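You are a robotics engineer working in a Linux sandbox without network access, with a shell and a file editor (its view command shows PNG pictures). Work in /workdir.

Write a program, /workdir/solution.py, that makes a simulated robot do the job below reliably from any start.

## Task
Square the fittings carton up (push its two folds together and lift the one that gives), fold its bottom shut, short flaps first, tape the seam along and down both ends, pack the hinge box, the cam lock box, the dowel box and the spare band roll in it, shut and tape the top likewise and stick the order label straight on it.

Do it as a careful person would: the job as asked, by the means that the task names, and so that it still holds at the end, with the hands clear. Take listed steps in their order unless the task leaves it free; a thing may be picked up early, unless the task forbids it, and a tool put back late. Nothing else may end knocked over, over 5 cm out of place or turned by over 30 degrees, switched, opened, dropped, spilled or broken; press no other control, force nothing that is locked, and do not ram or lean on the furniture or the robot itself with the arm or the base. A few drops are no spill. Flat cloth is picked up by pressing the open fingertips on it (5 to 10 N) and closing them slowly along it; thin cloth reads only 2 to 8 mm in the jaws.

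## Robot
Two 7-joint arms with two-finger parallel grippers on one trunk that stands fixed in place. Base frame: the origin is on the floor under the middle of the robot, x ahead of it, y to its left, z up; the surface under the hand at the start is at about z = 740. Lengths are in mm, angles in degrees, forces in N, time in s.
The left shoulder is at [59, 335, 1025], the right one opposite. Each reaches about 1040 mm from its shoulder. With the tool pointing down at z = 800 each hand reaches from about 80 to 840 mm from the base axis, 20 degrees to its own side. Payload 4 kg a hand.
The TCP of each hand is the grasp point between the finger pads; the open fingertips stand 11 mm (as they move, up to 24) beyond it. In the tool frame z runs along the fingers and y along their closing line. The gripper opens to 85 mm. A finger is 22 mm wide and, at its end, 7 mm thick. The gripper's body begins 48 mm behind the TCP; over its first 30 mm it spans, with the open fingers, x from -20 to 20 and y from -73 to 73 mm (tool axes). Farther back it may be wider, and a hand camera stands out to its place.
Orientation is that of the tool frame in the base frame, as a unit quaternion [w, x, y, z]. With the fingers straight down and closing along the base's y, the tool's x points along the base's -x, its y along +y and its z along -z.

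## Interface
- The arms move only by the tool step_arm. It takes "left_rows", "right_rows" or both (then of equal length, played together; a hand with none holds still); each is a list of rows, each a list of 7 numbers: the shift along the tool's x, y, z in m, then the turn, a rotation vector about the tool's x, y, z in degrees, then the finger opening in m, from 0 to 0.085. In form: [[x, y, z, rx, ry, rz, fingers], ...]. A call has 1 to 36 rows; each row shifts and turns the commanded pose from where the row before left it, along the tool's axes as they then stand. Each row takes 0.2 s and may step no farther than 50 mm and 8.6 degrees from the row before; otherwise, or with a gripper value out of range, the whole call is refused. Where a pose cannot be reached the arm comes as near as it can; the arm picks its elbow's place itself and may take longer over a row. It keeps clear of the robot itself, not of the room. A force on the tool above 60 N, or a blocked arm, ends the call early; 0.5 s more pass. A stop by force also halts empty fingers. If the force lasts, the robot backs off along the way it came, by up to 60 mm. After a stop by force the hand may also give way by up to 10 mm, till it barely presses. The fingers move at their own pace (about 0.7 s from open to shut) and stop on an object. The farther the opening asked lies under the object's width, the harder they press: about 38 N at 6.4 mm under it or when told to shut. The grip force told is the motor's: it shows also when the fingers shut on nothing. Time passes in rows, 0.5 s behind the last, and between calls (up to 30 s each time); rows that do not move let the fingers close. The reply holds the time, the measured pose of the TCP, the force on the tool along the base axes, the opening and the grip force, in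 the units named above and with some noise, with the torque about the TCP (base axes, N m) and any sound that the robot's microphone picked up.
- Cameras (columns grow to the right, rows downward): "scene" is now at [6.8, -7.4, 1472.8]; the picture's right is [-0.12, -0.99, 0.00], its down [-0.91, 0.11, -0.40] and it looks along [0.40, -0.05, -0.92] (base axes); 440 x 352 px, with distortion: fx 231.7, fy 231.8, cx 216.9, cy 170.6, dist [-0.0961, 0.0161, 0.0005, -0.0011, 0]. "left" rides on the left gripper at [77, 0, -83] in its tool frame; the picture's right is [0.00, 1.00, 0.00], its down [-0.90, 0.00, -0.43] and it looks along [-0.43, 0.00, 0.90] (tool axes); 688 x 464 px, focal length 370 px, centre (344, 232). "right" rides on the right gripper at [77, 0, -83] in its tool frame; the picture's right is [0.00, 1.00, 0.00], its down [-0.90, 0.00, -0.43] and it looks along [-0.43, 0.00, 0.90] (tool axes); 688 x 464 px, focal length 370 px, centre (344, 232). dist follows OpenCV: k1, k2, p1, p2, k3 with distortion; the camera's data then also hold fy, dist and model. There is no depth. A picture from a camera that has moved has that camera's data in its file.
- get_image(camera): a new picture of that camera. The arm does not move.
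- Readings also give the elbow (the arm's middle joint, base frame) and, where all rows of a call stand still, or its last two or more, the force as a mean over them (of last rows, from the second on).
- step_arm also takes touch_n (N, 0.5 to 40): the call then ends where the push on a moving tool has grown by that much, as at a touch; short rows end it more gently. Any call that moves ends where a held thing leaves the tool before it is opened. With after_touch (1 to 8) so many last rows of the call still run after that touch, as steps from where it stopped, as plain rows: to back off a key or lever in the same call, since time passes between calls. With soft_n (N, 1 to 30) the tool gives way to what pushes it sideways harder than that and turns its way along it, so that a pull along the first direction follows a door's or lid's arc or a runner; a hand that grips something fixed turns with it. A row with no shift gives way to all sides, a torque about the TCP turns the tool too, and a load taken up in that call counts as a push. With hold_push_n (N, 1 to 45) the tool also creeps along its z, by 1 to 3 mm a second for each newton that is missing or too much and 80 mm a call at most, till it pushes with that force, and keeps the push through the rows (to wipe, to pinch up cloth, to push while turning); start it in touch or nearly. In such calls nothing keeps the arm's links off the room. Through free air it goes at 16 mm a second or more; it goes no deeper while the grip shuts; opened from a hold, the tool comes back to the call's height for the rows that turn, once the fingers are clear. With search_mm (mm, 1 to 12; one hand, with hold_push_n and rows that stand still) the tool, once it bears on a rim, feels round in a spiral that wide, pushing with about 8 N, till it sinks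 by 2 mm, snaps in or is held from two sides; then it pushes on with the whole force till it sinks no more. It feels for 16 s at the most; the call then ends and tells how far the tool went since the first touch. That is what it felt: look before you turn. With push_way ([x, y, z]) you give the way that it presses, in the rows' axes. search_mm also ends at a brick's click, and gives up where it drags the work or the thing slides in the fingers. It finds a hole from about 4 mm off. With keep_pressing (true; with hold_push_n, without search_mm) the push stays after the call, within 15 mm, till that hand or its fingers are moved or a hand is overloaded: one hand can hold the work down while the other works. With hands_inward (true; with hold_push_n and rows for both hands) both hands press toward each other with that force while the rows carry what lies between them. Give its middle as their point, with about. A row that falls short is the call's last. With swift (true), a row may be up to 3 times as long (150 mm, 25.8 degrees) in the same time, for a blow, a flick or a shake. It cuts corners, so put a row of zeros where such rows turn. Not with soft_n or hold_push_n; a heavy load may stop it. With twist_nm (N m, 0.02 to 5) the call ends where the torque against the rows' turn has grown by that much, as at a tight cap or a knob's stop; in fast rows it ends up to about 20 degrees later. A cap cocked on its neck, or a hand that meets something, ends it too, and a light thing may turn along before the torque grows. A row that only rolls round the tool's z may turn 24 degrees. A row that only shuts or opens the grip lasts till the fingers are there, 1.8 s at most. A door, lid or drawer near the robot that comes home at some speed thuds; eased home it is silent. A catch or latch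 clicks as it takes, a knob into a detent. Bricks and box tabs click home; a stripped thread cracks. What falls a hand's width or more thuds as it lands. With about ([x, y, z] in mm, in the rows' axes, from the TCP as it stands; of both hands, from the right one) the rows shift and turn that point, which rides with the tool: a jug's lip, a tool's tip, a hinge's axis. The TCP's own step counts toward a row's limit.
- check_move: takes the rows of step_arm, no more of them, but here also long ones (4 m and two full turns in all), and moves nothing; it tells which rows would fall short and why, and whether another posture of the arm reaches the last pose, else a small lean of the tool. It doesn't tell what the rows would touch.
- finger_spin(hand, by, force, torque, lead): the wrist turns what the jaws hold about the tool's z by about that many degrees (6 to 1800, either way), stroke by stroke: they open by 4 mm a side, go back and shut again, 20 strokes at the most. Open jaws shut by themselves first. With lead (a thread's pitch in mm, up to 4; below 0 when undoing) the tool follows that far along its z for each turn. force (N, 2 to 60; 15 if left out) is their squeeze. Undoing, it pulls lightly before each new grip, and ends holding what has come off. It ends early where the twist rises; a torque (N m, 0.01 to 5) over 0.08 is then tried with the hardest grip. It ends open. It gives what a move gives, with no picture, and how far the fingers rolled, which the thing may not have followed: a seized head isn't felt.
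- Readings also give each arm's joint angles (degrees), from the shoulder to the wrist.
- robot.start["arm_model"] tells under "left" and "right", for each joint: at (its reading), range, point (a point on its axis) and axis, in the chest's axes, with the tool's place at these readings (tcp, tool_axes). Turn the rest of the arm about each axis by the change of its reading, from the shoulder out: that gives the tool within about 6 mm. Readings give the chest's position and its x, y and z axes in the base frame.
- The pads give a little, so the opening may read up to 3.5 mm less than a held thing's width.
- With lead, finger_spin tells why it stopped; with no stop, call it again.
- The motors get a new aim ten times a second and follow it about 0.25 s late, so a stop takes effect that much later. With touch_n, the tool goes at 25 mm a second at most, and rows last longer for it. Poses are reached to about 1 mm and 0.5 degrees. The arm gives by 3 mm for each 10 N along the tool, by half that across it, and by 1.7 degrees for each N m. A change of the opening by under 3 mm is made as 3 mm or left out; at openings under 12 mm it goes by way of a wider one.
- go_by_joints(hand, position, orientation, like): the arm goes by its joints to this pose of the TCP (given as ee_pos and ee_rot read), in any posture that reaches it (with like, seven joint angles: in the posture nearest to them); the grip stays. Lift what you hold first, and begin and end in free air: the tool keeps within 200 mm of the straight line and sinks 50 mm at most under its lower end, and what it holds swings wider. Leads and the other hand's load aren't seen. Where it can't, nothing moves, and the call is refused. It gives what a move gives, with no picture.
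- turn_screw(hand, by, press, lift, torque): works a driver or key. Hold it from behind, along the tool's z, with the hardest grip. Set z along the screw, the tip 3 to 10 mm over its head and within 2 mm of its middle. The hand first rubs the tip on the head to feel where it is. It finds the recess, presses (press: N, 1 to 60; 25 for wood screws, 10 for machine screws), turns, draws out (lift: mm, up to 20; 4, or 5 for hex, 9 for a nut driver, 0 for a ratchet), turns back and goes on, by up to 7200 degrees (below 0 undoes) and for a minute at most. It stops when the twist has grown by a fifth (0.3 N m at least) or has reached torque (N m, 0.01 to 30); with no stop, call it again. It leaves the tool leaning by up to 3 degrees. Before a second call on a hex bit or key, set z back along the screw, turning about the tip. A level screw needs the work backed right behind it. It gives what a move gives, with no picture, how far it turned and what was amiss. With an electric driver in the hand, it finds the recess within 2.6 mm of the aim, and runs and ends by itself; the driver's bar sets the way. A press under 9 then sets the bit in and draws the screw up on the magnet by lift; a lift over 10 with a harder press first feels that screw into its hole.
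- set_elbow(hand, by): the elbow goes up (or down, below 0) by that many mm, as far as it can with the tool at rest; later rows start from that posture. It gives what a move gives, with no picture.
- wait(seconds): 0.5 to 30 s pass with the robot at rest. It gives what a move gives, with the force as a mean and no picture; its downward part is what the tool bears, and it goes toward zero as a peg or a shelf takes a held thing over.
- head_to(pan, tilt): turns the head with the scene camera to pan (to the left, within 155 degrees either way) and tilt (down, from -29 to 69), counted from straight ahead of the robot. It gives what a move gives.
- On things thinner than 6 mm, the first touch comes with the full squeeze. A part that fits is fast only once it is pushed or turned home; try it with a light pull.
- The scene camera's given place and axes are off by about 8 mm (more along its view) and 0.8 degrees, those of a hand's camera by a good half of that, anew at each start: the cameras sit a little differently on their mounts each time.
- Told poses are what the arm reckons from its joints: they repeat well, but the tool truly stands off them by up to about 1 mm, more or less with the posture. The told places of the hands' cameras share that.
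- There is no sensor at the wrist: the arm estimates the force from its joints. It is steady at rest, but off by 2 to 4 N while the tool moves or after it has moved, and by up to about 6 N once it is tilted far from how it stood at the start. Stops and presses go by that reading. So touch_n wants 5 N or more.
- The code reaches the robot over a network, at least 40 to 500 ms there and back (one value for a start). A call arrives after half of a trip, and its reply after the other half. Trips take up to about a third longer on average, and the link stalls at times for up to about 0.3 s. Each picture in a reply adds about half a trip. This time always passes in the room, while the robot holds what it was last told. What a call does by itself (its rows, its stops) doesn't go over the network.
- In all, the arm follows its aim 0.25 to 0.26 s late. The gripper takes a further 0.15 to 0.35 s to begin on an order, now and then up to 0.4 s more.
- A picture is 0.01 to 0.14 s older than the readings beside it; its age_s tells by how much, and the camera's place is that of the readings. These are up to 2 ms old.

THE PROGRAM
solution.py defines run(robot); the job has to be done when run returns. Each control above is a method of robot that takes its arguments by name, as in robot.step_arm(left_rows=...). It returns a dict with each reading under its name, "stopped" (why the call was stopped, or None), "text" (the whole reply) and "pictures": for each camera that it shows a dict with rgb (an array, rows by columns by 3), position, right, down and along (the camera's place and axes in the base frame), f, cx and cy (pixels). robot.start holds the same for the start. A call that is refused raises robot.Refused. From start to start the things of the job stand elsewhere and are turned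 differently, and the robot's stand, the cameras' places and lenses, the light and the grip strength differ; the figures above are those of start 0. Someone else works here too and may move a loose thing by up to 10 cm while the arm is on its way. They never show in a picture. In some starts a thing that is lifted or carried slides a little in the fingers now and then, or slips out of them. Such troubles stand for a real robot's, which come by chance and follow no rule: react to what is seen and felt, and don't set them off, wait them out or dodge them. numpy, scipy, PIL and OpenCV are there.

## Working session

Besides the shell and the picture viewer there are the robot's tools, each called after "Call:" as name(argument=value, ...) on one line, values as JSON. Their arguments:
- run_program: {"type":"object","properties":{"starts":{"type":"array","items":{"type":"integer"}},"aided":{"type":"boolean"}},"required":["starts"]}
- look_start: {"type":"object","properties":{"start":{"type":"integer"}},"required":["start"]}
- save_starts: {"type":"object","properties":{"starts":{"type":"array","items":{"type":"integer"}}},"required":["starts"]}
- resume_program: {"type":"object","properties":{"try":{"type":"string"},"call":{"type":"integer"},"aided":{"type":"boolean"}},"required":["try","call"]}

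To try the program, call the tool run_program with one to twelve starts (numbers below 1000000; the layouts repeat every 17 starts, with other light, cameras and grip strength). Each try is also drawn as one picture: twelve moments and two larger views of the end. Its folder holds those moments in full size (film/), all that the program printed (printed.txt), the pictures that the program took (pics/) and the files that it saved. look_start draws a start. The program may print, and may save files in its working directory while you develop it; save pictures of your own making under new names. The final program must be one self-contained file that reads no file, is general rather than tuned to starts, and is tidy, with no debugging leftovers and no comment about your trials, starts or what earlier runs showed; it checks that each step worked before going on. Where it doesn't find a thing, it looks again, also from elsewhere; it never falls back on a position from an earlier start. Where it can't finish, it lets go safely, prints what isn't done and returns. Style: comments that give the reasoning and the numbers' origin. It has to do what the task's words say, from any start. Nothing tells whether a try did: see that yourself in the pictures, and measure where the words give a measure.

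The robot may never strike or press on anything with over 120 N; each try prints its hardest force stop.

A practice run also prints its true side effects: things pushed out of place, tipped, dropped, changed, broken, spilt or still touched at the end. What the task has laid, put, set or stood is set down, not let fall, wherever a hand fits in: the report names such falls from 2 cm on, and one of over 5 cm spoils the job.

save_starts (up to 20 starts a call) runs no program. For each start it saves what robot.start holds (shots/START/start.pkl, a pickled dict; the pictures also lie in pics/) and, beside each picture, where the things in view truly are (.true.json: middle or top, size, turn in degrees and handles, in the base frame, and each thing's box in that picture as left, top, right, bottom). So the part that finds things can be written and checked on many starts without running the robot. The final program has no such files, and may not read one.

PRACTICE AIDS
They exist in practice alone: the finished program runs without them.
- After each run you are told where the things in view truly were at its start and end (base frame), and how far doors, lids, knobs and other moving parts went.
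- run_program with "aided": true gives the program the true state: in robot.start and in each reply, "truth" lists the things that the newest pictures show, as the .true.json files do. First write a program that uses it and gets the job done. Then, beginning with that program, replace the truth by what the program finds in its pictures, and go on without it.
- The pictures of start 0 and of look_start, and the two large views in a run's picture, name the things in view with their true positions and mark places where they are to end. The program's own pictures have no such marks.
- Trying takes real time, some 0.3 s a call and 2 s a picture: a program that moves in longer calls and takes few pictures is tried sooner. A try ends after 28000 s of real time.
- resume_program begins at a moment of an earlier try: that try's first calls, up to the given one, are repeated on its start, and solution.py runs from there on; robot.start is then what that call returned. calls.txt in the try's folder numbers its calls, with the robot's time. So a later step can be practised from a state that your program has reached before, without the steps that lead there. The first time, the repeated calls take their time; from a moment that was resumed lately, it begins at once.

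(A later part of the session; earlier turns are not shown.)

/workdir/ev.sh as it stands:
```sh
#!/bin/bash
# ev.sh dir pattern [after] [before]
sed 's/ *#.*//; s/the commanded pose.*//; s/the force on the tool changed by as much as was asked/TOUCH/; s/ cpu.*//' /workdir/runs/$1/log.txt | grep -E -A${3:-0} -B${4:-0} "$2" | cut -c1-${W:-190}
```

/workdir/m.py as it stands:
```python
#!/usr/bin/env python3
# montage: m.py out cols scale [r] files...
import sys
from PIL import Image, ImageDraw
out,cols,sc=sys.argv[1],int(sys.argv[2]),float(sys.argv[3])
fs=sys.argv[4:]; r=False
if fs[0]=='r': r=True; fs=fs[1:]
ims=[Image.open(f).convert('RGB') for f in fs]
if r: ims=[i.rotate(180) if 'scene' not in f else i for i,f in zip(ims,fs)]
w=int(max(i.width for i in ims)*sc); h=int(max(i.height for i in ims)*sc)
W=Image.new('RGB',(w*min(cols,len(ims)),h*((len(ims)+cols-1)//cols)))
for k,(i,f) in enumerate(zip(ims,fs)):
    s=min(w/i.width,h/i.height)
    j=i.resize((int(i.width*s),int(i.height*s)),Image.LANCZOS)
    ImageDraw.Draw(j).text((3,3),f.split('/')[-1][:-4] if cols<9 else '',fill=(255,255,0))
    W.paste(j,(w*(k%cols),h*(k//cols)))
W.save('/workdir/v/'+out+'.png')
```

View /workdir/v/a.png

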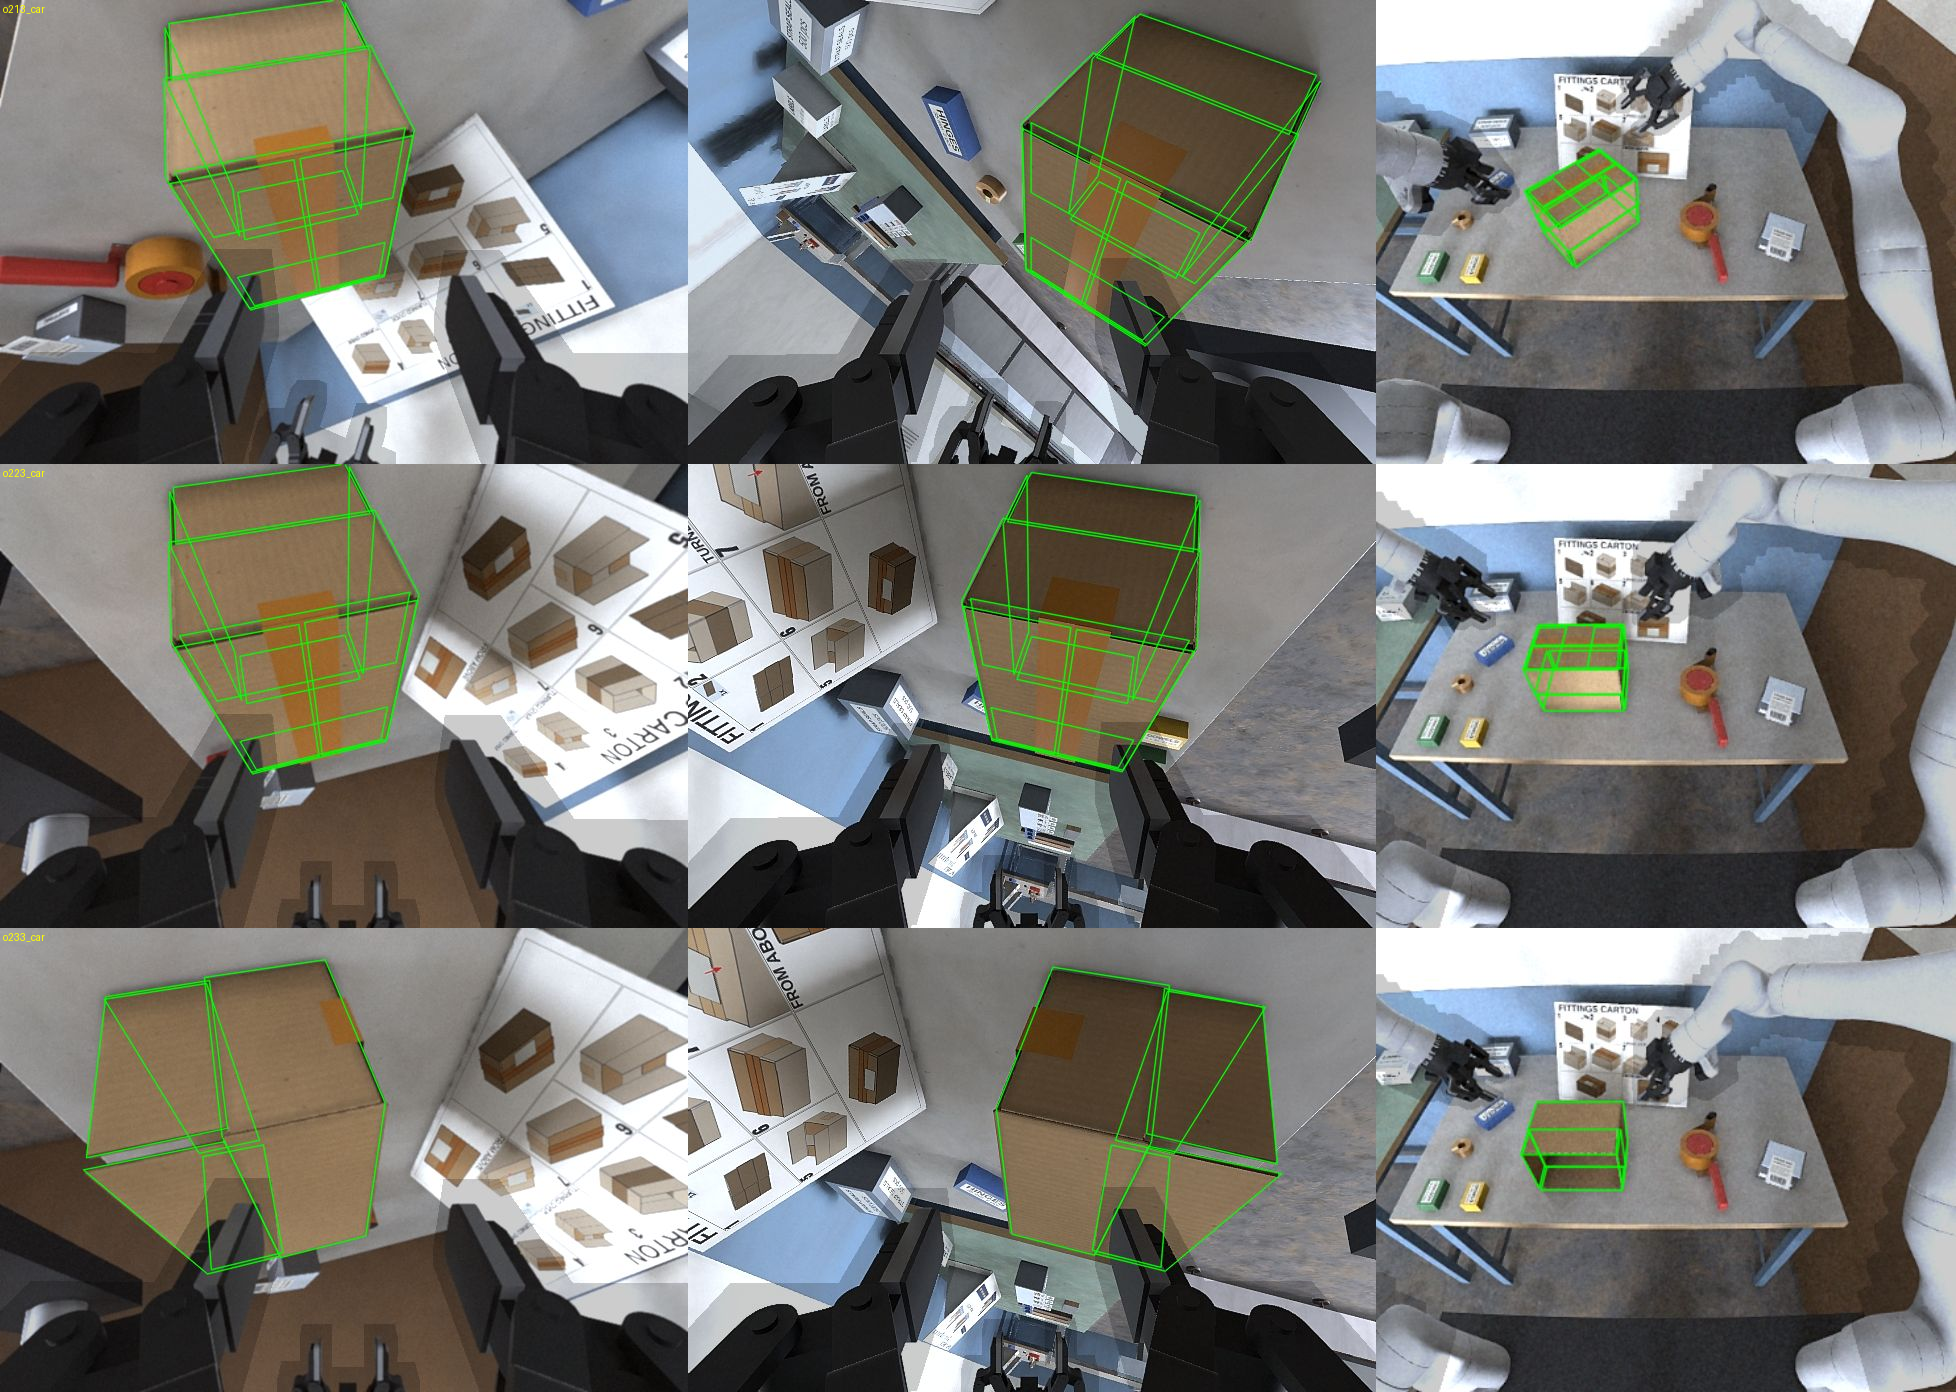

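```bash
cd /workdir && ls runs/049_start1/film; cat fake.py | head -120
```

```text
00_0s.png
01_29s.png
02_56s.png
03_78s.png
04_105s.png
05_140s.png
06_190s.png
07_249s.png
08_322s.png
09_389s.png
10_453s.png
11_476s.png
import os,sys,json,pickle,time; os.environ['OMP_NUM_THREADS']='1'; os.environ['OPENBLAS_NUM_THREADS']='1'
SRC=[(f,open('/workdir/src/%s.py'%f).read()) for f in ('core','eyes','skills','job')]
for f,t in SRC: exec(compile(t,f,'exec'))
TAB=json.load(open('/workdir/tables.json'))
_expect=expect
def expect(good,what):
    if not good and any(k in what for k in ('room','sight')): print('   EXPECT',what)
def world(s):
    th={}
    for c in ['scene','right','left']:
        for t in json.load(open(f'/workdir/shots/{s}/pics/000_{c}.true.json'))['things']: th[t['name']]=t
    if s in (4,9): th['red tape gun']={'centre':{4:[711,-133,769],9:[663,-151,769]}[s],'yaw':{4:-5,9:-9}[s]}
    P=lambda n:Place(*th[n]['centre'],th[n]['yaw'])
    c=P('fittings carton'); g=P('red tape gun'); l=P('order label')
    return {CARTON:Place(*c.at(75),c.yaw),GUN:Place(*g.at(-39,-18.4),g.yaw),LABEL:l.but(yaw=l.yaw+90),**{n:P(n) for n in GOODS}}
def spheres(p,R,g,P,held):
    t=tip_length(g); s=[(x,y*(g/2+3.5),t-4,4) for x in(-7,7) for y in(-1,1)]
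    s+=[(x,y*(32+g*.55),-22,7) for x in(-8,8) for y in(-1,1)]+[(x,y*(48+g*.18),-70,10) for x in(-10,10) for y in(-1,1)]
    s+=[(0,0,-115,38),(0,0,-150,42),(0,0,-200,44),(0,0,-255,44),(0,0,-308,48),(80,0,-98,17),(-41,0,-100,14),(68,25,-150,20),(68,-25,-150,20)]
    if held==GUN: s+=[(80+30*cos(a),-27+30*sin(a),6,24) for a in range(0,360,60)]+[(183,32,8,13),(165,5,8,10),(-100,0,8,12),(-50,0,8,12)]
    s=np.array(s); c=p+s[:,:3]@R.T
    fa=np.array([P[5]+(P[3]-P[5])*f for f in(.25,.5,.75,1)])
    return np.vstack([c,fa]),np.r_[s[:,3],[48]*4]
class Fake:
    class Refused(Exception): pass
    def __init__(s,n):
        s.start=pickle.load(open(f'/workdir/shots/{n}/start.pkl','rb'))
        s.A={h:Arm(s.start['arm_model'][h],vec(*s.start['chest position'])) for h in HANDS}
        s.q={h:vec(*s.start[h+'_joint angles']) for h in HANDS}; s.g={h:85 for h in HANDS}
        s.c={h:s.A[h].forward(s.q[h])[:2] for h in HANDS}; s.bad={}; s.first={}; s.t=0; s.nj=0; s.n=0
        s.start.update(s.rep())
    def where(s):
        fr=sys._getframe(2); chain=[]
        while fr and fr.f_code.co_name!='run': chain.append((fr.f_code.co_name,fr.f_lineno)); fr=fr.f_back
        return chain
    def note(s,k,v,chain):
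        c=[x for x in chain if x[0] not in('call','move','shift','grip','fly','feel','step_arm','approach','views_from')][0]
        k=s.first.setdefault((s.job.stage(),c[0],k[:7]),'%d.%s:%d %s'%(s.job.stage(),c[0][:9],c[1],k))
        if abs(v)>abs(s.bad.get(k,0)): s.bad[k]=int(v)
    def rep(s):
        o={'stopped':None,'text':'heard: rip snap'}; s.n+=1
        for h in HANDS:
            p,R=s.c[h]; x,y,z,w=Rotation.from_matrix(R).as_quat()
            o.update({h+'_ee_pos':p,h+'_ee_rot':[w,x,y,z],h+'_joint angles':s.q[h],h+'_opening':s.g[h],h+'_grip_force':20*(s.g[h]<60 and h in s.job.body.carrying) if hasattr(s,'job') else 0})
        return o
    def wait(s,seconds): s.t+=seconds; return s.rep()
    def head_to(s,**k): return s.rep()
    def go_by_joints(s,hand,position,orientation,like): s.q[hand]=vec(*like); s.t+=2; s.nj+=1; return s.rep()
    def step_arm(s,touch_n=None,**kw):
        chain=s.where(); names=[c[0] for c in chain]; e=s.job.eyes; held=s.job.body.carrying
        flying='fly' in names or 'feel' in names and 'put_good' not in names and 'drag' not in names and 'fold_long_flaps' not in names
        n=len(next(iter(kw.values()))); s.t+=.2*n+.8
        ob={k:e.points(k) for k in e.place if k not in held.values() and (k!=CARTON or flying)}
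        ob['leaf']=np.vstack([np.linspace(a,b,25) for a,b in zip(*[np.linspace(vec(x,y,TABLE),vec(x+95,y,TABLE+265),15) for x,y in e.leaflet])])
        if 'take_gun' in names or 'lay_gun' in names: ob.pop(GUN,None)
        for k in range(n):
            for h in HANDS:
                if h+'_rows' not in kw: continue
                r=np.array(kw[h+'_rows'][k]); p,R=s.c[h]
                assert norm(r[:3])<=.05 and norm(r[3:6])<=8.6
                s.c[h]=(p+R@r[:3]*1000,R@matrix(np.radians(r[3:6]))); s.g[h]=r[6]*1000
            if k%2 and k<n-1: continue
            S={}
            for h in HANDS:
                if h+'_rows' in kw:
                    s.q[h],er=s.A[h].follow(s.q[h],s.c[h])
                    if er>8: s.note(h[0]+' miss q'+''.join(str(i+1) for i in np.where(abs(s.q[h]-s.A[h].middle)>s.A[h].limit-s.A[h].middle-1)[0]),er,chain)
                p,R,P,_=s.A[h].forward(s.q[h]); S[h]=c,r=spheres(p,R,s.g[h],P,held.get(h))
                if h+'_rows' not in kw: continue
                if (c[:,2]-r).min()<TABLE-3 and held.get(h)!=GUN: s.note(h[0]+' table',(c[:,2]-r).min()-TABLE,chain)
                if (c[:,1]-r).min()<e.right-145+10: s.note(h[0]+' wall',(c[:,1]-r).min()-e.right+145,chain)
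                for n_,pts in ob.items():
                    if n_ in GOODS and ('take_good' in names) and norm(e.place[n_].middle[:2]-p[:2])<20 or n_==LABEL and 'take_label' in names and h==LEFT: continue
                    D=(cdist(c,pts)-r[:,None]).min(1); d=D.min()
                    if d<(6 if n_==CARTON else 2): s.note(h[0]+' '+n_[:5]+'#%d'%D.argmin(),d-.99 if d<0 else d+1,chain)
            d=(cdist(S[LEFT][0],S[RIGHT][0])-S[LEFT][1][:,None]-S[RIGHT][1]).min()
            if d<8: s.note('hands',d-.99 if d<0 else d+1,chain)
        if os.environ.get('V') and str(s.job.stage()) in os.environ['V'].split(','):
            for h in os.environ.get('H','left').split():
                if h+'_rows' in kw: sys.stdout.write('%s %s %s room %d sw %d\n'%([x for x in chain if x[0] not in('call','move','step_arm')][:3],np.int32(s.c[h][0]),np.int32(s.q[h]),s.A[h].room(s.c[h]),s.A[h].swivel(s.q[h]))); sys.stdout.flush()
        return s.rep()
def one(n):
    W=world(n); f=Fake(n); t0=time.process_time(); out=[]
    def table(e,v): e.front,e.right,e.left,e.leaflet=TAB[n]; e.body.arm[RIGHT].wall=e.right-145
    def see(e,name,views):
        if name not in e.place: e.note(name,W[name])
        return True
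    Eyes.view=lambda e,c:None; Eyes.find_table=table; Eyes.see=see; Eyes.calibrate=lambda e,v:True; Eyes.slide=lambda *a:np.zeros(3)
    g=globals(); g['bare_seam']=lambda b,e:(b.fly(left=b.arm[LEFT].within_reach(eye_pose(e.place[CARTON].facing(0).at(-210,20,270),e.place[CARTON].facing(0).at(-90,0,40),e.place[CARTON].facing(0).w))),(0,0))[1]; g['label_skew']=lambda *a:0; g['print']=lambda *a:out.append(' '.join(a)) if 'packed' not in a[0] else 0
    Body.lag=lambda b,h:np.zeros(3)
    for k in ('drag','set_aside'):
        def w(b,e,x,k=k,fn=g.setdefault('_'+k,g[k])):
            if k=='drag': out.append('D(%d,%d,%d)'%(*(x.middle-e.place[CARTON].middle)[:2],x.yaw-e.place[CARTON].yaw)); fn(b,e,x)
            else: nm=b.carrying[LEFT]; fn(b,e,x); out.append('%s(%d,%d)'%(nm[:3],*e.place[nm].middle[:2]))
        g[k]=w
    f.job=j=Job(f); j.run()
    return '%d a(%d,%d) s(%d,%d|%d) %s t%d j%d n%d cpu%d :: '%(n,*j.across.middle[:2],*j.spot.middle[:2],j.spot.yaw,' '.join(out),f.t,f.nj,f.n,time.process_time()-t0)+'; '.join('%s %d'%kv for kv in f.bad.items())
# the fake has no contact, so pressing on is left out
SRC_SK=dict(SRC)['skills'].replace('or farther == 9:','or True:'); exec(compile(SRC_SK,'skills','exec'))
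if __name__=='__main__':
    from multiprocessing import Pool
    for r in Pool(2).imap(one,[int(a) for a in sys.argv[1:]] or range(17)): print(r[:int(os.environ.get('W',700))],flush=True)
```

View /workdir/runs/049_start1/film.png

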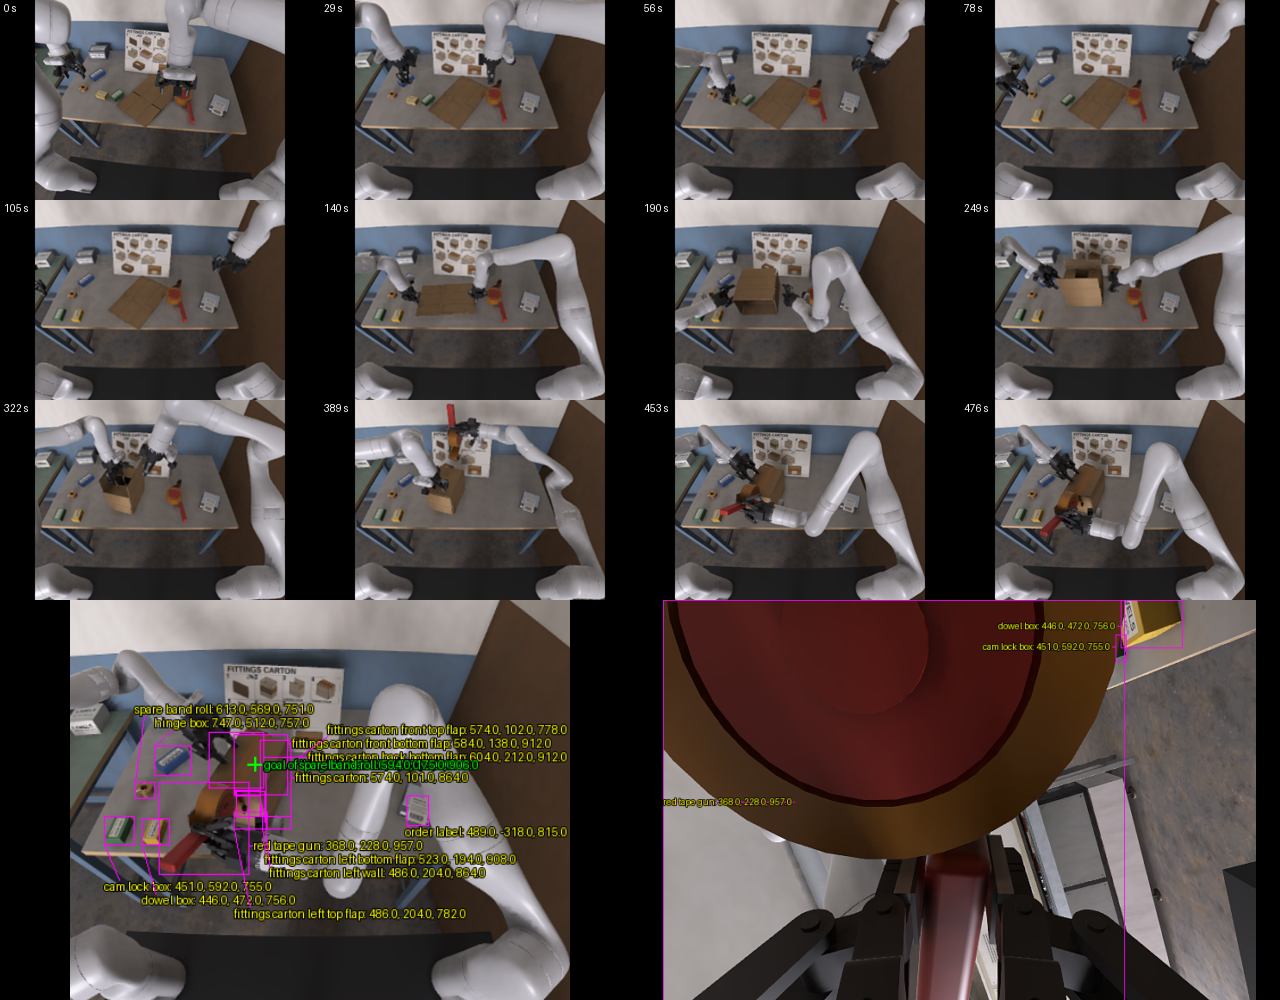

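```bash
cd /workdir && for s in 3 6 9 14 1; do echo "--- $s"; W=175 ./ev.sh 047_start$s "square_up" | sed 's/square_up://; s/ g[0-9]*\/[0-9]*//g; s/ B .*//' | head -14 | tail -10; done; grep -n "poses(a)" solution.py
```

```text
--- 3
65 974  l[563 249 765] e[-1 1 0] F[2 1 0] r[487 -158 771] e[-1 -0 0] F[0 -0 2] | 568,114,742 y-100 t0 W 2 2 178
66 975  l[561 235 766] e[2 15 2] F[5 22 3] r[491 -144 770] e[-2 -13 -0] F[-5 -20 6] | 569,114,742 y-100 t0 W 2 2 178
67 994  l[549 176 766] e[-0 3 0] F[3 7 -0] r[503 -76 915] e[-0 2 6] F[-2 -1 13] | 555,41,744 y-100 t1 W 90 90 89
68 995  l[552 196 796] e[-2 -1 1] F[0 2 1] | 555,41,742 y-100 t0 W 89 89 90
69 996  l[570 285 996] e[0 -1 1] F[0 1 1] | 555,41,742 y-100 t0 W 89 89 90
70 997  r[528 52 865] e[0 1 8] F[-1 -2 14] | 562,69,742 y-101 t0 W 135 135 45
71 998  | 562,70,742 y-101 t0 W 135 135 45
72 999  r[506 -62 910] e[-0 1 0] F[-1 2 0] | 562,72,742 y-101 t0 W 92 92 88
73 1000  r[505 -65 925] e[-0 0 0] F[1 2 1] | 562,72,742 y-101 t0 W 92 92 88
74 1001  r[488 -154 985] e[-1 -0 0] F[2 0 -0] | 562,72,742 y-101 t0 W 92 92 88
--- 6
66 974  l[566 308 765] e[-1 0 0] F[0 -2 2] r[574 -105 771] e[1 0 0] F[-1 2 1] | 599,176,742 y-89 t0 W 2 2 178
67 975  l[566 293 766] e[-1 13 1] F[-1 18 3] r[576 -91 772] e[3 -14 1] F[-2 -16 4] | 600,176,742 y-89 t0 W 2 2 178
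68 994  l[568 232 765] e[-0 3 -0] F[3 3 -1] r[576 -23 915] e[2 0 5] F[-0 -0 8] | 602,101,743 y-88 t1 W 89 89 90
69 995  l[566 253 795] e[-1 -1 0] F[3 -2 0] | 602,101,742 y-88 t0 W 88 88 91
70 996  l[565 343 995] e[-0 -1 0] F[3 -1 -0] | 602,101,742 y-88 t0 W 88 88 91
71 997  r[573 107 857] e[0 0 -0] F[-1 0 1] | 605,207,742 y-97 t0 W 105 105 74
72 998  | 605,207,742 y-97 t0 W 105 105 74
73 999  r[575 -8 911] e[1 0 0] F[-1 1 2] | 605,207,742 y-97 t0 W 71 71 108
74 1000  r[575 -11 926] e[-0 -0 1] F[-0 2 1] | 605,207,742 y-97 t0 W 71 71 108
75 1001  r[576 -101 986] e[-0 -0 1] F[-1 0 1] | 605,207,742 y-97 t0 W 71 71 108
--- 9
35 974  l[665 363 765] e[1 -1 0] F[2 1 1] r[637 -48 771] e[0 0 1] F[2 1 -0] | 685,230,742 y-94 t0 W 2 2 178
36 975  l[664 350 766] e[2 14 2] F[4 18 1] r[642 -33 771] e[3 -13 0] F[-2 -17 3] | 687,232,742 y-93 t0 W 2 2 178
37 994  l[660 288 766] e[0 1 0] F[4 3 -1] r[646 35 916] e[0 1 6] F[0 -3 7] | 683,155,743 y-93 t1 W 89 89 90
38 995  l[662 310 796] e[0 -2 0] F[2 -2 -1] | 683,156,742 y-93 t0 W 89 89 91
39 996  l[667 400 996] e[-1 -2 1] F[1 0 -1] | 683,156,742 y-93 t0 W 89 89 90
40 997  r[652 165 864] e[1 1 6] F[0 -2 7] | 688,187,742 y-96 t0 W 135 135 45
41 998  | 688,187,742 y-96 t0 W 135 135 45
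42 999  r[647 51 912] e[-0 1 1] F[0 0 0] | 687,190,742 y-96 t0 W 91 91 88
43 1000  r[647 47 926] e[-0 0 1] F[0 -0 -0] | 687,190,742 y-96 t0 W 91 91 88
44 1001  r[640 -43 986] e[-0 -0 1] F[0 0 0] | 687,190,742 y-96 t0 W 91 91 88
--- 14
66 974  l[606 297 765] e[-0 1 1] F[2 -1 1] r[606 -116 770] e[0 1 -0] F[-1 3 1] | 636,164,742 y-90 t0 W 2 2 178
67 975  l[607 282 766] e[0 14 1] F[-1 18 5] r[609 -102 771] e[3 -13 0] F[-3 -15 4] | 638,165,742 y-90 t0 W 2 2 178
68 994  l[607 223 765] e[0 4 -0] F[1 4 -2] r[610 -34 915] e[1 0 6] F[-1 -2 8] | 639,92,743 y-89 t1 W 88 88 91
69 995  l[606 244 796] e[-1 0 1] F[2 -1 -0] | 639,92,742 y-89 t0 W 87 87 92
70 996  l[606 333 997] e[-1 -1 2] F[0 -1 -2] | 639,92,742 y-89 t0 W 87 87 92
71 997  r[610 96 864] e[1 -0 8] F[0 -2 10] | 641,119,742 y-90 t0 W 135 135 45
72 998  | 641,119,742 y-90 t0 W 135 135 45
73 999  r[609 -18 910] e[0 1 -0] F[0 2 1] | 641,122,742 y-91 t0 W 91 91 88
74 1000  r[609 -21 925] e[0 1 0] F[0 2 -0] | 641,122,742 y-91 t0 W 91 91 88
75 1001  r[609 -113 985] e[0 -1 -0] F[-0 0 -2] | 641,122,742 y-91 t0 W 91 91 88
--- 1
62 974  l[547 395 765] e[-0 1 0] F[-2 -1 2] r[564 -18 771] e[0 0 0] F[-0 0 1] | 582,263,742 y-88 t0 W 2 2 178
63 975  l[548 380 766] e[-1 14 1] F[-3 19 2] r[566 -4 771] e[3 -13 0] F[-2 -19 4] | 583,264,742 y-87 t0 W 2 2 178
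64 994  l[551 320 765] e[0 3 -0] F[-1 5 -0] r[564 65 915] e[0 1 6] F[-1 -1 8] | 587,190,744 y-87 t1 W 89 89 90
65 995  l[549 342 796] e[-0 1 1] F[1 0 -2] | 587,190,742 y-87 t0 W 88 88 91
66 996  l[545 431 996] e[-1 -1 1] F[-0 0 -0] | 587,190,742 y-87 t0 W 88 88 91
67 997  r[559 195 865] e[1 0 8] F[-1 -4 10] | 588,218,742 y-88 t0 W 135 135 45
68 998  | 588,219,742 y-88 t0 W 135 135 45
69 999  r[563 80 910] e[-0 1 0] F[-1 1 -0] | 588,221,742 y-89 t0 W 92 92 88
70 1000  r[562 77 925] e[-0 0 0] F[0 2 -0] | 588,221,742 y-89 t0 W 92 92 88
71 1001  r[566 -13 985] e[-1 -0 0] F[-1 0 0] | 588,221,742 y-89 t0 W 92 92 88
993:    way = [poses(a) for a in (10, 20, 30, 45, 60, 75, 85)]
997:    body.move(right=[poses(a)[1] for a in range(93, 143, 7)], mm=8)
999:    body.move(right=[poses(a)[1] for a in (133, 125, 116, 108, 99, 91)], mm=8, rest=2)
```

```bash
cd /workdir && W=200 ./ev.sh 047_start0 "== 7" 8 1 | head -24; W=200 ./ev.sh 047_start0 "slipped out" 18 5 | cut -c1-170
```

```text
292 carry:1082  l[559 279 994] e[-0 -0 -0] F[2 1 -1] g60/0 r[560 -80 995] e[0 -1 0] F[1 -2 -2] g60/0 | 640,100,790 y-90 t90 W 89 89 90 B 89 . . 90 T 0 0 0 1
== 7 pack it and fold the short top flaps call 292
293 pack:1743  r[514 -73 1032] e[0 0 0] F[0 0 -3] g85/0 | 640,100,790 y-90 t90 W 89 89 90 B 89 . 90 90 T 0 0 0 1
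294 take_good:1353  l[642 356 975] e[0 0 -0] F[2 1 1] g85/0 | 640,100,790 y-90 t90 W 89 89 90 B 89 . . 90 T 0 0 0 1
  see hinge  True l sh [51 7 7 8 9 14 51 31 5 51] [644 366 740] y-0.2   moved [2 10] -0 err [-3 11] -0.2
296 take_good:1355  l[644 366 831] e[0 0 -0] F[1 -0 1] g61/0 | 640,100,790 y-90 t90 W 89 89 90 B 89 . 90 . T 0 0 0 1
297 take_good:1356  l[645 365 824] e[0 0 0] F[2 -1 2] g62/1 | 640,100,790 y-90 t90 W 89 89 90 B 89 . 90 . T 0 0 0 1 STOP stopped in row 5 (left hand): TOUCH; 
!! Trying to pack it and fold the short top flaps: something is in the way.
298 let_go:1770  l[644 365 1094] e[-1 -0 -1] F[1 0 0] g61/0 | 640,100,790 y-90 t90 W . 89 90 B . 89 90 90 T 0 0 0 1
299 let_go:1770  r[507 -83 1093] e[0 -0 0] F[0 -0 -1] g85/0 | 640,100,790 y-90 t90 W 89 89 90 B . 89 . 90 T 0 0 0 1
--
  see spare  True l+r+s sh [85] [334 399 740] y-0.5   moved [0 -0] 0 err [0 0] 75.5
== 7 pack it and fold the short top flaps call 320
321 settle:391 J r[338 -366 1083] e[-0 0 -0] F[-0 -1 -1] g85/0 | 640,100,790 y-90 t90 W 89 . 90 B . . . 90 T 0 0 0 1
322 pack:1743  r[515 -75 1032] e[0 -0 -0] F[1 -2 -0] g85/0 | 640,100,790 y-90 t90 W . 89 90 B . 89 . 90 T 0 0 0 1
323 take_good:1353  l[651 366 974] e[-1 1 -1] F[0 1 0] g85/0 | 640,100,790 y-90 t90 W 89 89 90 B . 89 . . T 0 0 0 1
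  see hinge  True l sh [50 8 7 9 22 14 51 8 8 51] [643 366 740] y-0.2   moved [-10 1] -0 err [-4 10] -0.2
325 take_good:1355  l[643 365 831] e[-0 -1 0] F[1 1 1] g61/0 | 640,100,790 y-90 t90 W 89 89 90 B 89 . 90 90 T 0 0 0 1
326 take_good:1356  l[644 366 824] e[0 0 0] F[-1 -1 4] g61/0 | 640,100,790 y-90 t90 W 89 89 90 B 89 . 90 90 T 0 0 0 1 STOP stopped in row 5 (left hand): TOUCH; 
!! Trying to pack it and fold the short top flaps: something is in the way.
327 let_go:1770  l[643 363 1093] e[-1 -3 -2] F[2 1 -1] g61/0 | 640,100,790 y-90 t90 W 89 89 90 B . 89 90 90 T 0 0 0 1
--
  see spare  True l+r+s sh [85] [334 399 740] y-0.7   moved [-0 0] -0 err [0 0] 75.3
== 7 pack it and fold the short top flaps call 346
42 take_good:1356  l[651 152 767] e[0 0 -1] F[1 -0 3] g81/0 | 473,12,742 y-90 t0 W 2 . . B 0 . 0 . T 0 . 0 0
43 take_good:1357  l[651 152 768] e[0 0 -0] F[1 -0 3] g57/29 | 473,12,742 y-90 t0 W 2 . . B 0 . 0 . T 0 . 0 0
44 take_good:1358  | 473,12,742 y-90 t0 W 2 . . B 0 . 0 . T 0 . 0 0
45 take_good:1362  l[650 152 988] e[-0 0 -0] F[1 1 1] g57/29 | 473,12,742 y-90 t0 W 2 . . B 0 . 0 . T 0 . 0 0
46 set_aside:1381 SLIPPED stopped in row 18 (left hand): the held thing left the tool; 
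!! Trying to square the carton up: the spare band roll slipped out of the fingers.
47 let_go:1770  l[342 397 1095] e[1 -0 -0] F[1 1 -0] g52/0 | 473,12,742 y-90 t0 W . 2 178 B . 0 . 0 T . . . 0
48 let_go:1770  r[488 -410 1113] e[-0 0 -0] F[1 -1 -1] g85/0 | 473,12,742 y-90 t0 W . 2 . B . 0 . . T . . . .
49 let_go:1771  l[500 308 1080] e[-0 -1 -0] F[-0 -0 -0] g52/0 | 473,12,742 y-90 t0 W 2 2 . B 0 0 . . T 0 . . .
50 let_go:1774  r[500 -411 1080] e[0 0 0] F[1 -2 -1] g85/0 | 473,12,742 y-90 t0 W 2 2 178 B 0 0 . . T 0 . . 0
51 find:889  l[478 252 1084] e[0 -0 1] F[1 0 -1] g85/0 r[478 -456 1083] e[-0 0 0] F[1 0 -1] g85/0 | 473,12,742 y-90 t0 W 2 2 . B 0 0 0 . T 0 . 0 .
  see carton True l+r+s sh [96 96 93 96 5 9 4 24 30 3] [474 -63 740] y-89.6 form 0  moved [0 0] -0 err [43 -74] 0.4
  see tape g True l+r+s sh [65 28 10 13 58] [486 -240 740] y-68.8   moved [-4 -3] 4 err [23 87] -68.8
  see hinge  True l+r+s sh [75] [522 174 740] y-174.3   moved [-0 -0] -0 err [-0 -1] -0.3
  see cam lo True l+r+s sh [98] [488 298 740] y-154.5   moved [-0 -0] 0 err [-1 -0] 0.5
  see dowel  True l+r+s sh [83] [641 356 740] y0.2   moved [-1 -0] 0 err [-1 -0] 0.2
  see spare  False l+r+s sh [0 33] [651 152 740] y-18.8   moved [0 0] 0 err [317 -247] 57.2
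  see order  True l+r+s sh [99] [491 -500 815] y-347.3   moved [0 -0] 0 err [-0 -1] -0.3
55 find:889  l[447 52 1084] e[-1 -0 1] F[1 1 1] g85/0 r[448 -256 1084] e[-1 -0 1] F[1 -1 -3] g85/0 | 473,12,742 y-90 t0 W 2 2 178 B 0 0 0 0 T 0 . . .
  see spare  False l+r+s sh [0 43] [651 152 740] y-18.8   moved [0 0] 0 err [317 -247] 57.2
59 find:889  l[619 162 1082] e[1 0 -1] F[1 0 -1] g85/0 r[618 -366 1083] e[-0 -1 0] F[1 1 0] g85/0 | W 2 . 178 B 0 . 0 . T 0 . 0 0
  see spare  False l+r+s sh [0 32] [651 152 740] y-18.8   moved [0 0] 0 err [317 -247] 57.2
63 find:889  l[338 163 1083] e[-0 1 -0] F[1 -0 -0] g85/0 r[338 -366 1083] e[-0 0 -0] F[1 0 0] g85/0 | 473,12,742 y-90 t0 W 2 2 . B 0 0 0 0 T 0 . . .
  see spare  True l+r+s sh [0 85] [334 400 740] y-0.7   moved [-317 248] 18 err [0 1] 75.3
```

```bash
cd /workdir && W=180 ./ev.sh 047_start9 "^!!" 0 4 | sed 's/ W 8.*T [0-9. ]*//' ; W=180 ./ev.sh 047_start1 "^!! Try" 14 5 | sed 's/ W 8.*T [0-9. ]*//'; W=180 ./ev.sh 047_start6 "^!! Try" 0 3 | head -12| sed 's/ W 8.*T [0-9. ]*//'
```

```text
210 take_good:1356  l[732 508 775] e[-1 -0 -0] F[2 1 -1] g81/0 | 713,141,790 y-90 t90
211 take_good:1357  l[732 508 775] e[-1 -1 -0] F[1 1 -1] g54/16 | 713,141,790 y-90 t90
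212 take_good:1358  | 713,141,790 y-90 t90
213 take_good:1362 SLIPPED stopped in row 6 (left hand): the held thing left the tool; 
!! Trying to pack it and fold the short top flaps: the hinge box slipped out of the fingers.
--
== 6 stand it upright call 245
246 carry:1074  l[632 319 1003] e[0 0 0] F[4 0 -0] g60/0 r[631 -39 1003] e[-0 0 0] F[1 0 -1] g60/0 | 565,141,742 y-90 t0
247 settle:391 J l[632 319 1003] e[-0 -0 -0] F[1 -0 0] g60/0 | 565,141,742 y-90 t0
  see carton False l+r+s sh [43 26 25 13 21] [634 140 818] y-90.0 form 6  moved [0 0] 0 err [111 -1] 0.0
!! Trying to stand it upright: the carton is not as expected.
--
280 carry:1081  l[634 294 828] e[-0 1 -0] F[3 -1 -0] g60/0 r[634 -13 828] e[0 0 0] F[-0 1 -1] g60/0 | 634,140,742 y-90 t0
281 carry:1082  l[631 318 1003] e[-1 -1 0] F[2 -1 -1] g60/0 r[631 -39 1003] e[-0 0 0] F[1 0 0] g60/0 | 634,140,742 y-90 t0
282 carry:1074  l[631 318 1003] e[-0 -1 -0] F[2 -1 -1] g60/0 r[631 -39 1003] e[-0 0 -0] F[0 0 0] g60/0 | 634,140,742 y-90 t0
  see carton False l+r+s sh [12 15 18 41 16] [634 140 818] y-90.0 form 6  moved [0 0] 0 err [42 -1] 0.0
!! Trying to stand it upright: the carton is not as expected.
--
  see carton True r+s sh [57 57 33 19 28] [631 143 790] y-89.6 form 7 [0 -4 1 0 -0] moved [-3 3] 0 err [-1 2] -0.6
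327 put_good:1421  l[630 190 972] e[0 -0 0] F[2 1 -2] g54/16 | 555,140,864 y-89 t90
328 put_good:1423  l[631 190 950] e[0 0 0] F[1 2 1] g54/16 | 556,140,864 y-89 t90STOP stopped in row 8 (left hand): TOUCH; 
329 put_good:1438  l[630 190 977] e[-1 0 0] F[3 1 -2] g54/16 | 556,140,864 y-89 t90
!! Trying to pack it and fold the short top flaps: something is in the way.
--
445 take_good:1357  l[542 609 769] e[1 -0 1] F[1 -1 0] g57/33 | 714,140,790 y-90 t90
446 take_good:1358  | 714,140,790 y-90 t90
447 take_good:1362  l[541 609 988] e[-0 -0 0] F[2 -1 -2] g57/33 | 714,140,790 y-90 t90
448 put_good:1418 SLIPPED stopped in row 7 (left hand): the held thing left the tool; 
!! Trying to pack it and fold the short top flaps: the spare band roll slipped out of the fingers.
--
608 let_go:1770  r[561 160 1094] e[0 1 -0] F[0 -1 1] g85/0 | 630,234,790 y-15 t90
609 let_go:1771  l[501 412 1080] e[1 0 -0] F[2 0 0] g16/0 | 630,234,790 y-15 t90
610 let_go:1774  r[500 -308 1081] e[0 0 1] F[-0 1 1] g85/0 | 630,234,790 y-15 t90
611 settle:391 J r[500 -308 1080] e[-0 0 0] F[1 -0 0] g85/0 | 630,234,790 y-15 t90
!! The carton is packed, taped and labelled.
  see hinge  True l sh [100] [746 511 740] y-33.3   moved [1 -2] -0 err [-1 -1] -0.3
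244 take_good:1355  l[745 511 830] e[-1 0 0] F[0 -1 1] g81/0 | 684,199,790 y-90 t90
245 take_good:1356  l[748 514 784] e[2 4 8] F[-0 2 10] g84/5 | 684,199,790 y-90 t90
246 take_good:1357  l[748 512 779] e[1 1 4] F[0 2 7] g58/2 | 684,199,790 y-90 t90
247 take_good:1358  | 684,199,790 y-90 t90
!! Trying to pack it and fold the short top flaps: the hinge box is not in the fingers.
248 let_go:1770  l[662 490 1045] e[-0 1 -3] F[-1 -0 1] g58/0 | 684,199,790 y-90 t90
249 let_go:1770  r[551 17 1092] e[0 0 -1] F[1 -1 -0] g85/0 | 684,199,790 y-90 t90
250 let_go:1771  l[501 409 1078] e[1 1 -2] F[-1 -1 2] g58/0 | 684,199,790 y-90 t90
251 settle:391 J r[551 18 1092] e[-0 1 -1] F[-1 0 -0] g85/0 | 684,199,790 y-90 t90
252 let_go:1774  r[500 -312 1080] e[-0 0 0] F[1 1 1] g85/0 | 684,199,790 y-90 t90
253 find:889  l[582 450 1083] e[-1 0 -0] F[0 0 -0] g85/0 r[582 -259 1082] e[-0 -1 -1] F[-1 -1 -1] g85/0 | 684,199,790 y-90 t90
  see carton True l+r+s sh [82 78 77 75 45 77 38 14 19 9 33 82 17 3 [607 199 790] y-89.9 form 7 [0 0 -1 0 -1] moved [1 -1] 0 err [0 -0] 0.1
  see tape g True l+r+s sh [67 60 11 4 4] [526 -157 740] y6.7   moved [4 -0] -0 err [2 2] -0.3
  see hinge  True l+r+s sh [13 94 15 11 37 18 16 8 13 27] [786 509 740] y-32.3   moved [39 -1] 1 err [-1 1] 0.7
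  see cam lo False l+r+s sh [47 47 10 23 23 20 20 23 17 33] [446 592 740] y0.0   moved [0 0] 0 err [-5 0] 0.0
  see dowel  True l+r+s sh [92] [446 472 740] y0.0   moved [-0 0] 0 err [-0 0] 0.0
  see spare  True l+r+s sh [87] [612 571 740] y-0.7   moved [0 1] -0 err [-1 2] 50.3
  see order  True l+r+s sh [91] [488 -318 815] y-24.6   moved [-0 -0] -0 err [-1 -0] -0.6
257 find:889  l[552 249 1084] e[-0 -1 1] F[-1 2 -0] g85/0 r[552 -58 1083] e[-1 0 -0] F[0 -0 -0] g85/0 | 684,199,790 y-90 t90
22 take_good:1356  l[622 356 779] e[3 1 7] F[-1 -0 11] g73/4 | 622,161,742 y-85 t0 W 2 . 178 B 0 . 0 0 T 0 . 0 0
23 take_good:1357  l[620 356 773] e[1 0 1] F[2 -1 1] g41/0 | 622,161,742 y-85 t0 W 2 . 178 B 0 . 0 0 T 0 . 0 0
24 take_good:1358  | 622,161,742 y-85 t0 W 2 . 178 B 0 . 0 0 T 0 . 0 0
!! Trying to square the carton up: the dowel box is not in the fingers.
--
39 take_good:1358  | 622,161,742 y-85 t0 W 2 . 178 B 0 . 0 . T 0 0 0 0
40 take_good:1362  l[754 194 973] e[-0 -1 1] F[-0 -1 -0] g52/17 | 622,161,742 y-85 t0 W 2 . 178 B 0 . . . T 0 0 0 0
41 set_aside:1381 SLIPPED stopped in row 10 (left hand): the held thing left the tool; 
!! Trying to square the carton up: the cam lock box slipped out of the fingers.
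--
== 1 stand it bottom up call 75
76 carry:1074  l[595 286 1004] e[0 -0 1] F[2 -3 0] g60/0 r[601 -72 1003] e[0 0 0] F[-1 1 -1] g60/0 | 605,207,742 y-97 t0 W 71 71 108 B 0 0 . 0 T 0 . . 0
```

```bash
cd /workdir && grep -h "see tape" runs/047_start*/log.txt | cut -c1-75 | awk '{print $5,$6,$7,$8}' | tr '\n' ';'; echo; ./m.py a 2 1.3 runs/047_start1/o143_tap.jpg $(ls runs/047_start0/o*tap.jpg | head -1); ./m.py b 1 1 $(ls runs/047_start3/o*car_NO.jpg | head -1) runs/047_start1/o079_car.jpg
```

```text
l+r+s sh [28 10;l+r+s sh [65 28;r sh [51 91;r sh [92] [463;l+r+s sh [71 71;l+r+s sh [72 72;l+r+s sh [73] [490;l+r+s sh [63 8;r sh [93] [522;l+r+s sh [67 60;r sh [93] [527;l+r+s sh [70 13;r sh [94] [548;r sh [94] [550;l+r+s sh [79 8;r sh [93] [534;r sh [93] [535;l+r+s sh [71 11;l+r+s sh [73] [534;l+r+s sh [73] [535;l+r+s sh [73] [535;l+r+s sh [73] [535;l+r+s sh [66 14;l+r+s sh [66 65;l+r+s sh [65 65;l+r+s sh [70 70;l+r+s sh [72 72;l+r+s sh [70 60;l+r+s sh [66 21;r sh [91] [552;r sh [91] [553;l+r+s sh [63 9;r sh [91] [623;l+r+s sh [67 68;l+r+s sh [66 66;l+r+s sh [67 68;l+r+s sh [65 66;l+r+s sh [68 68;r sh [93] [624;
```

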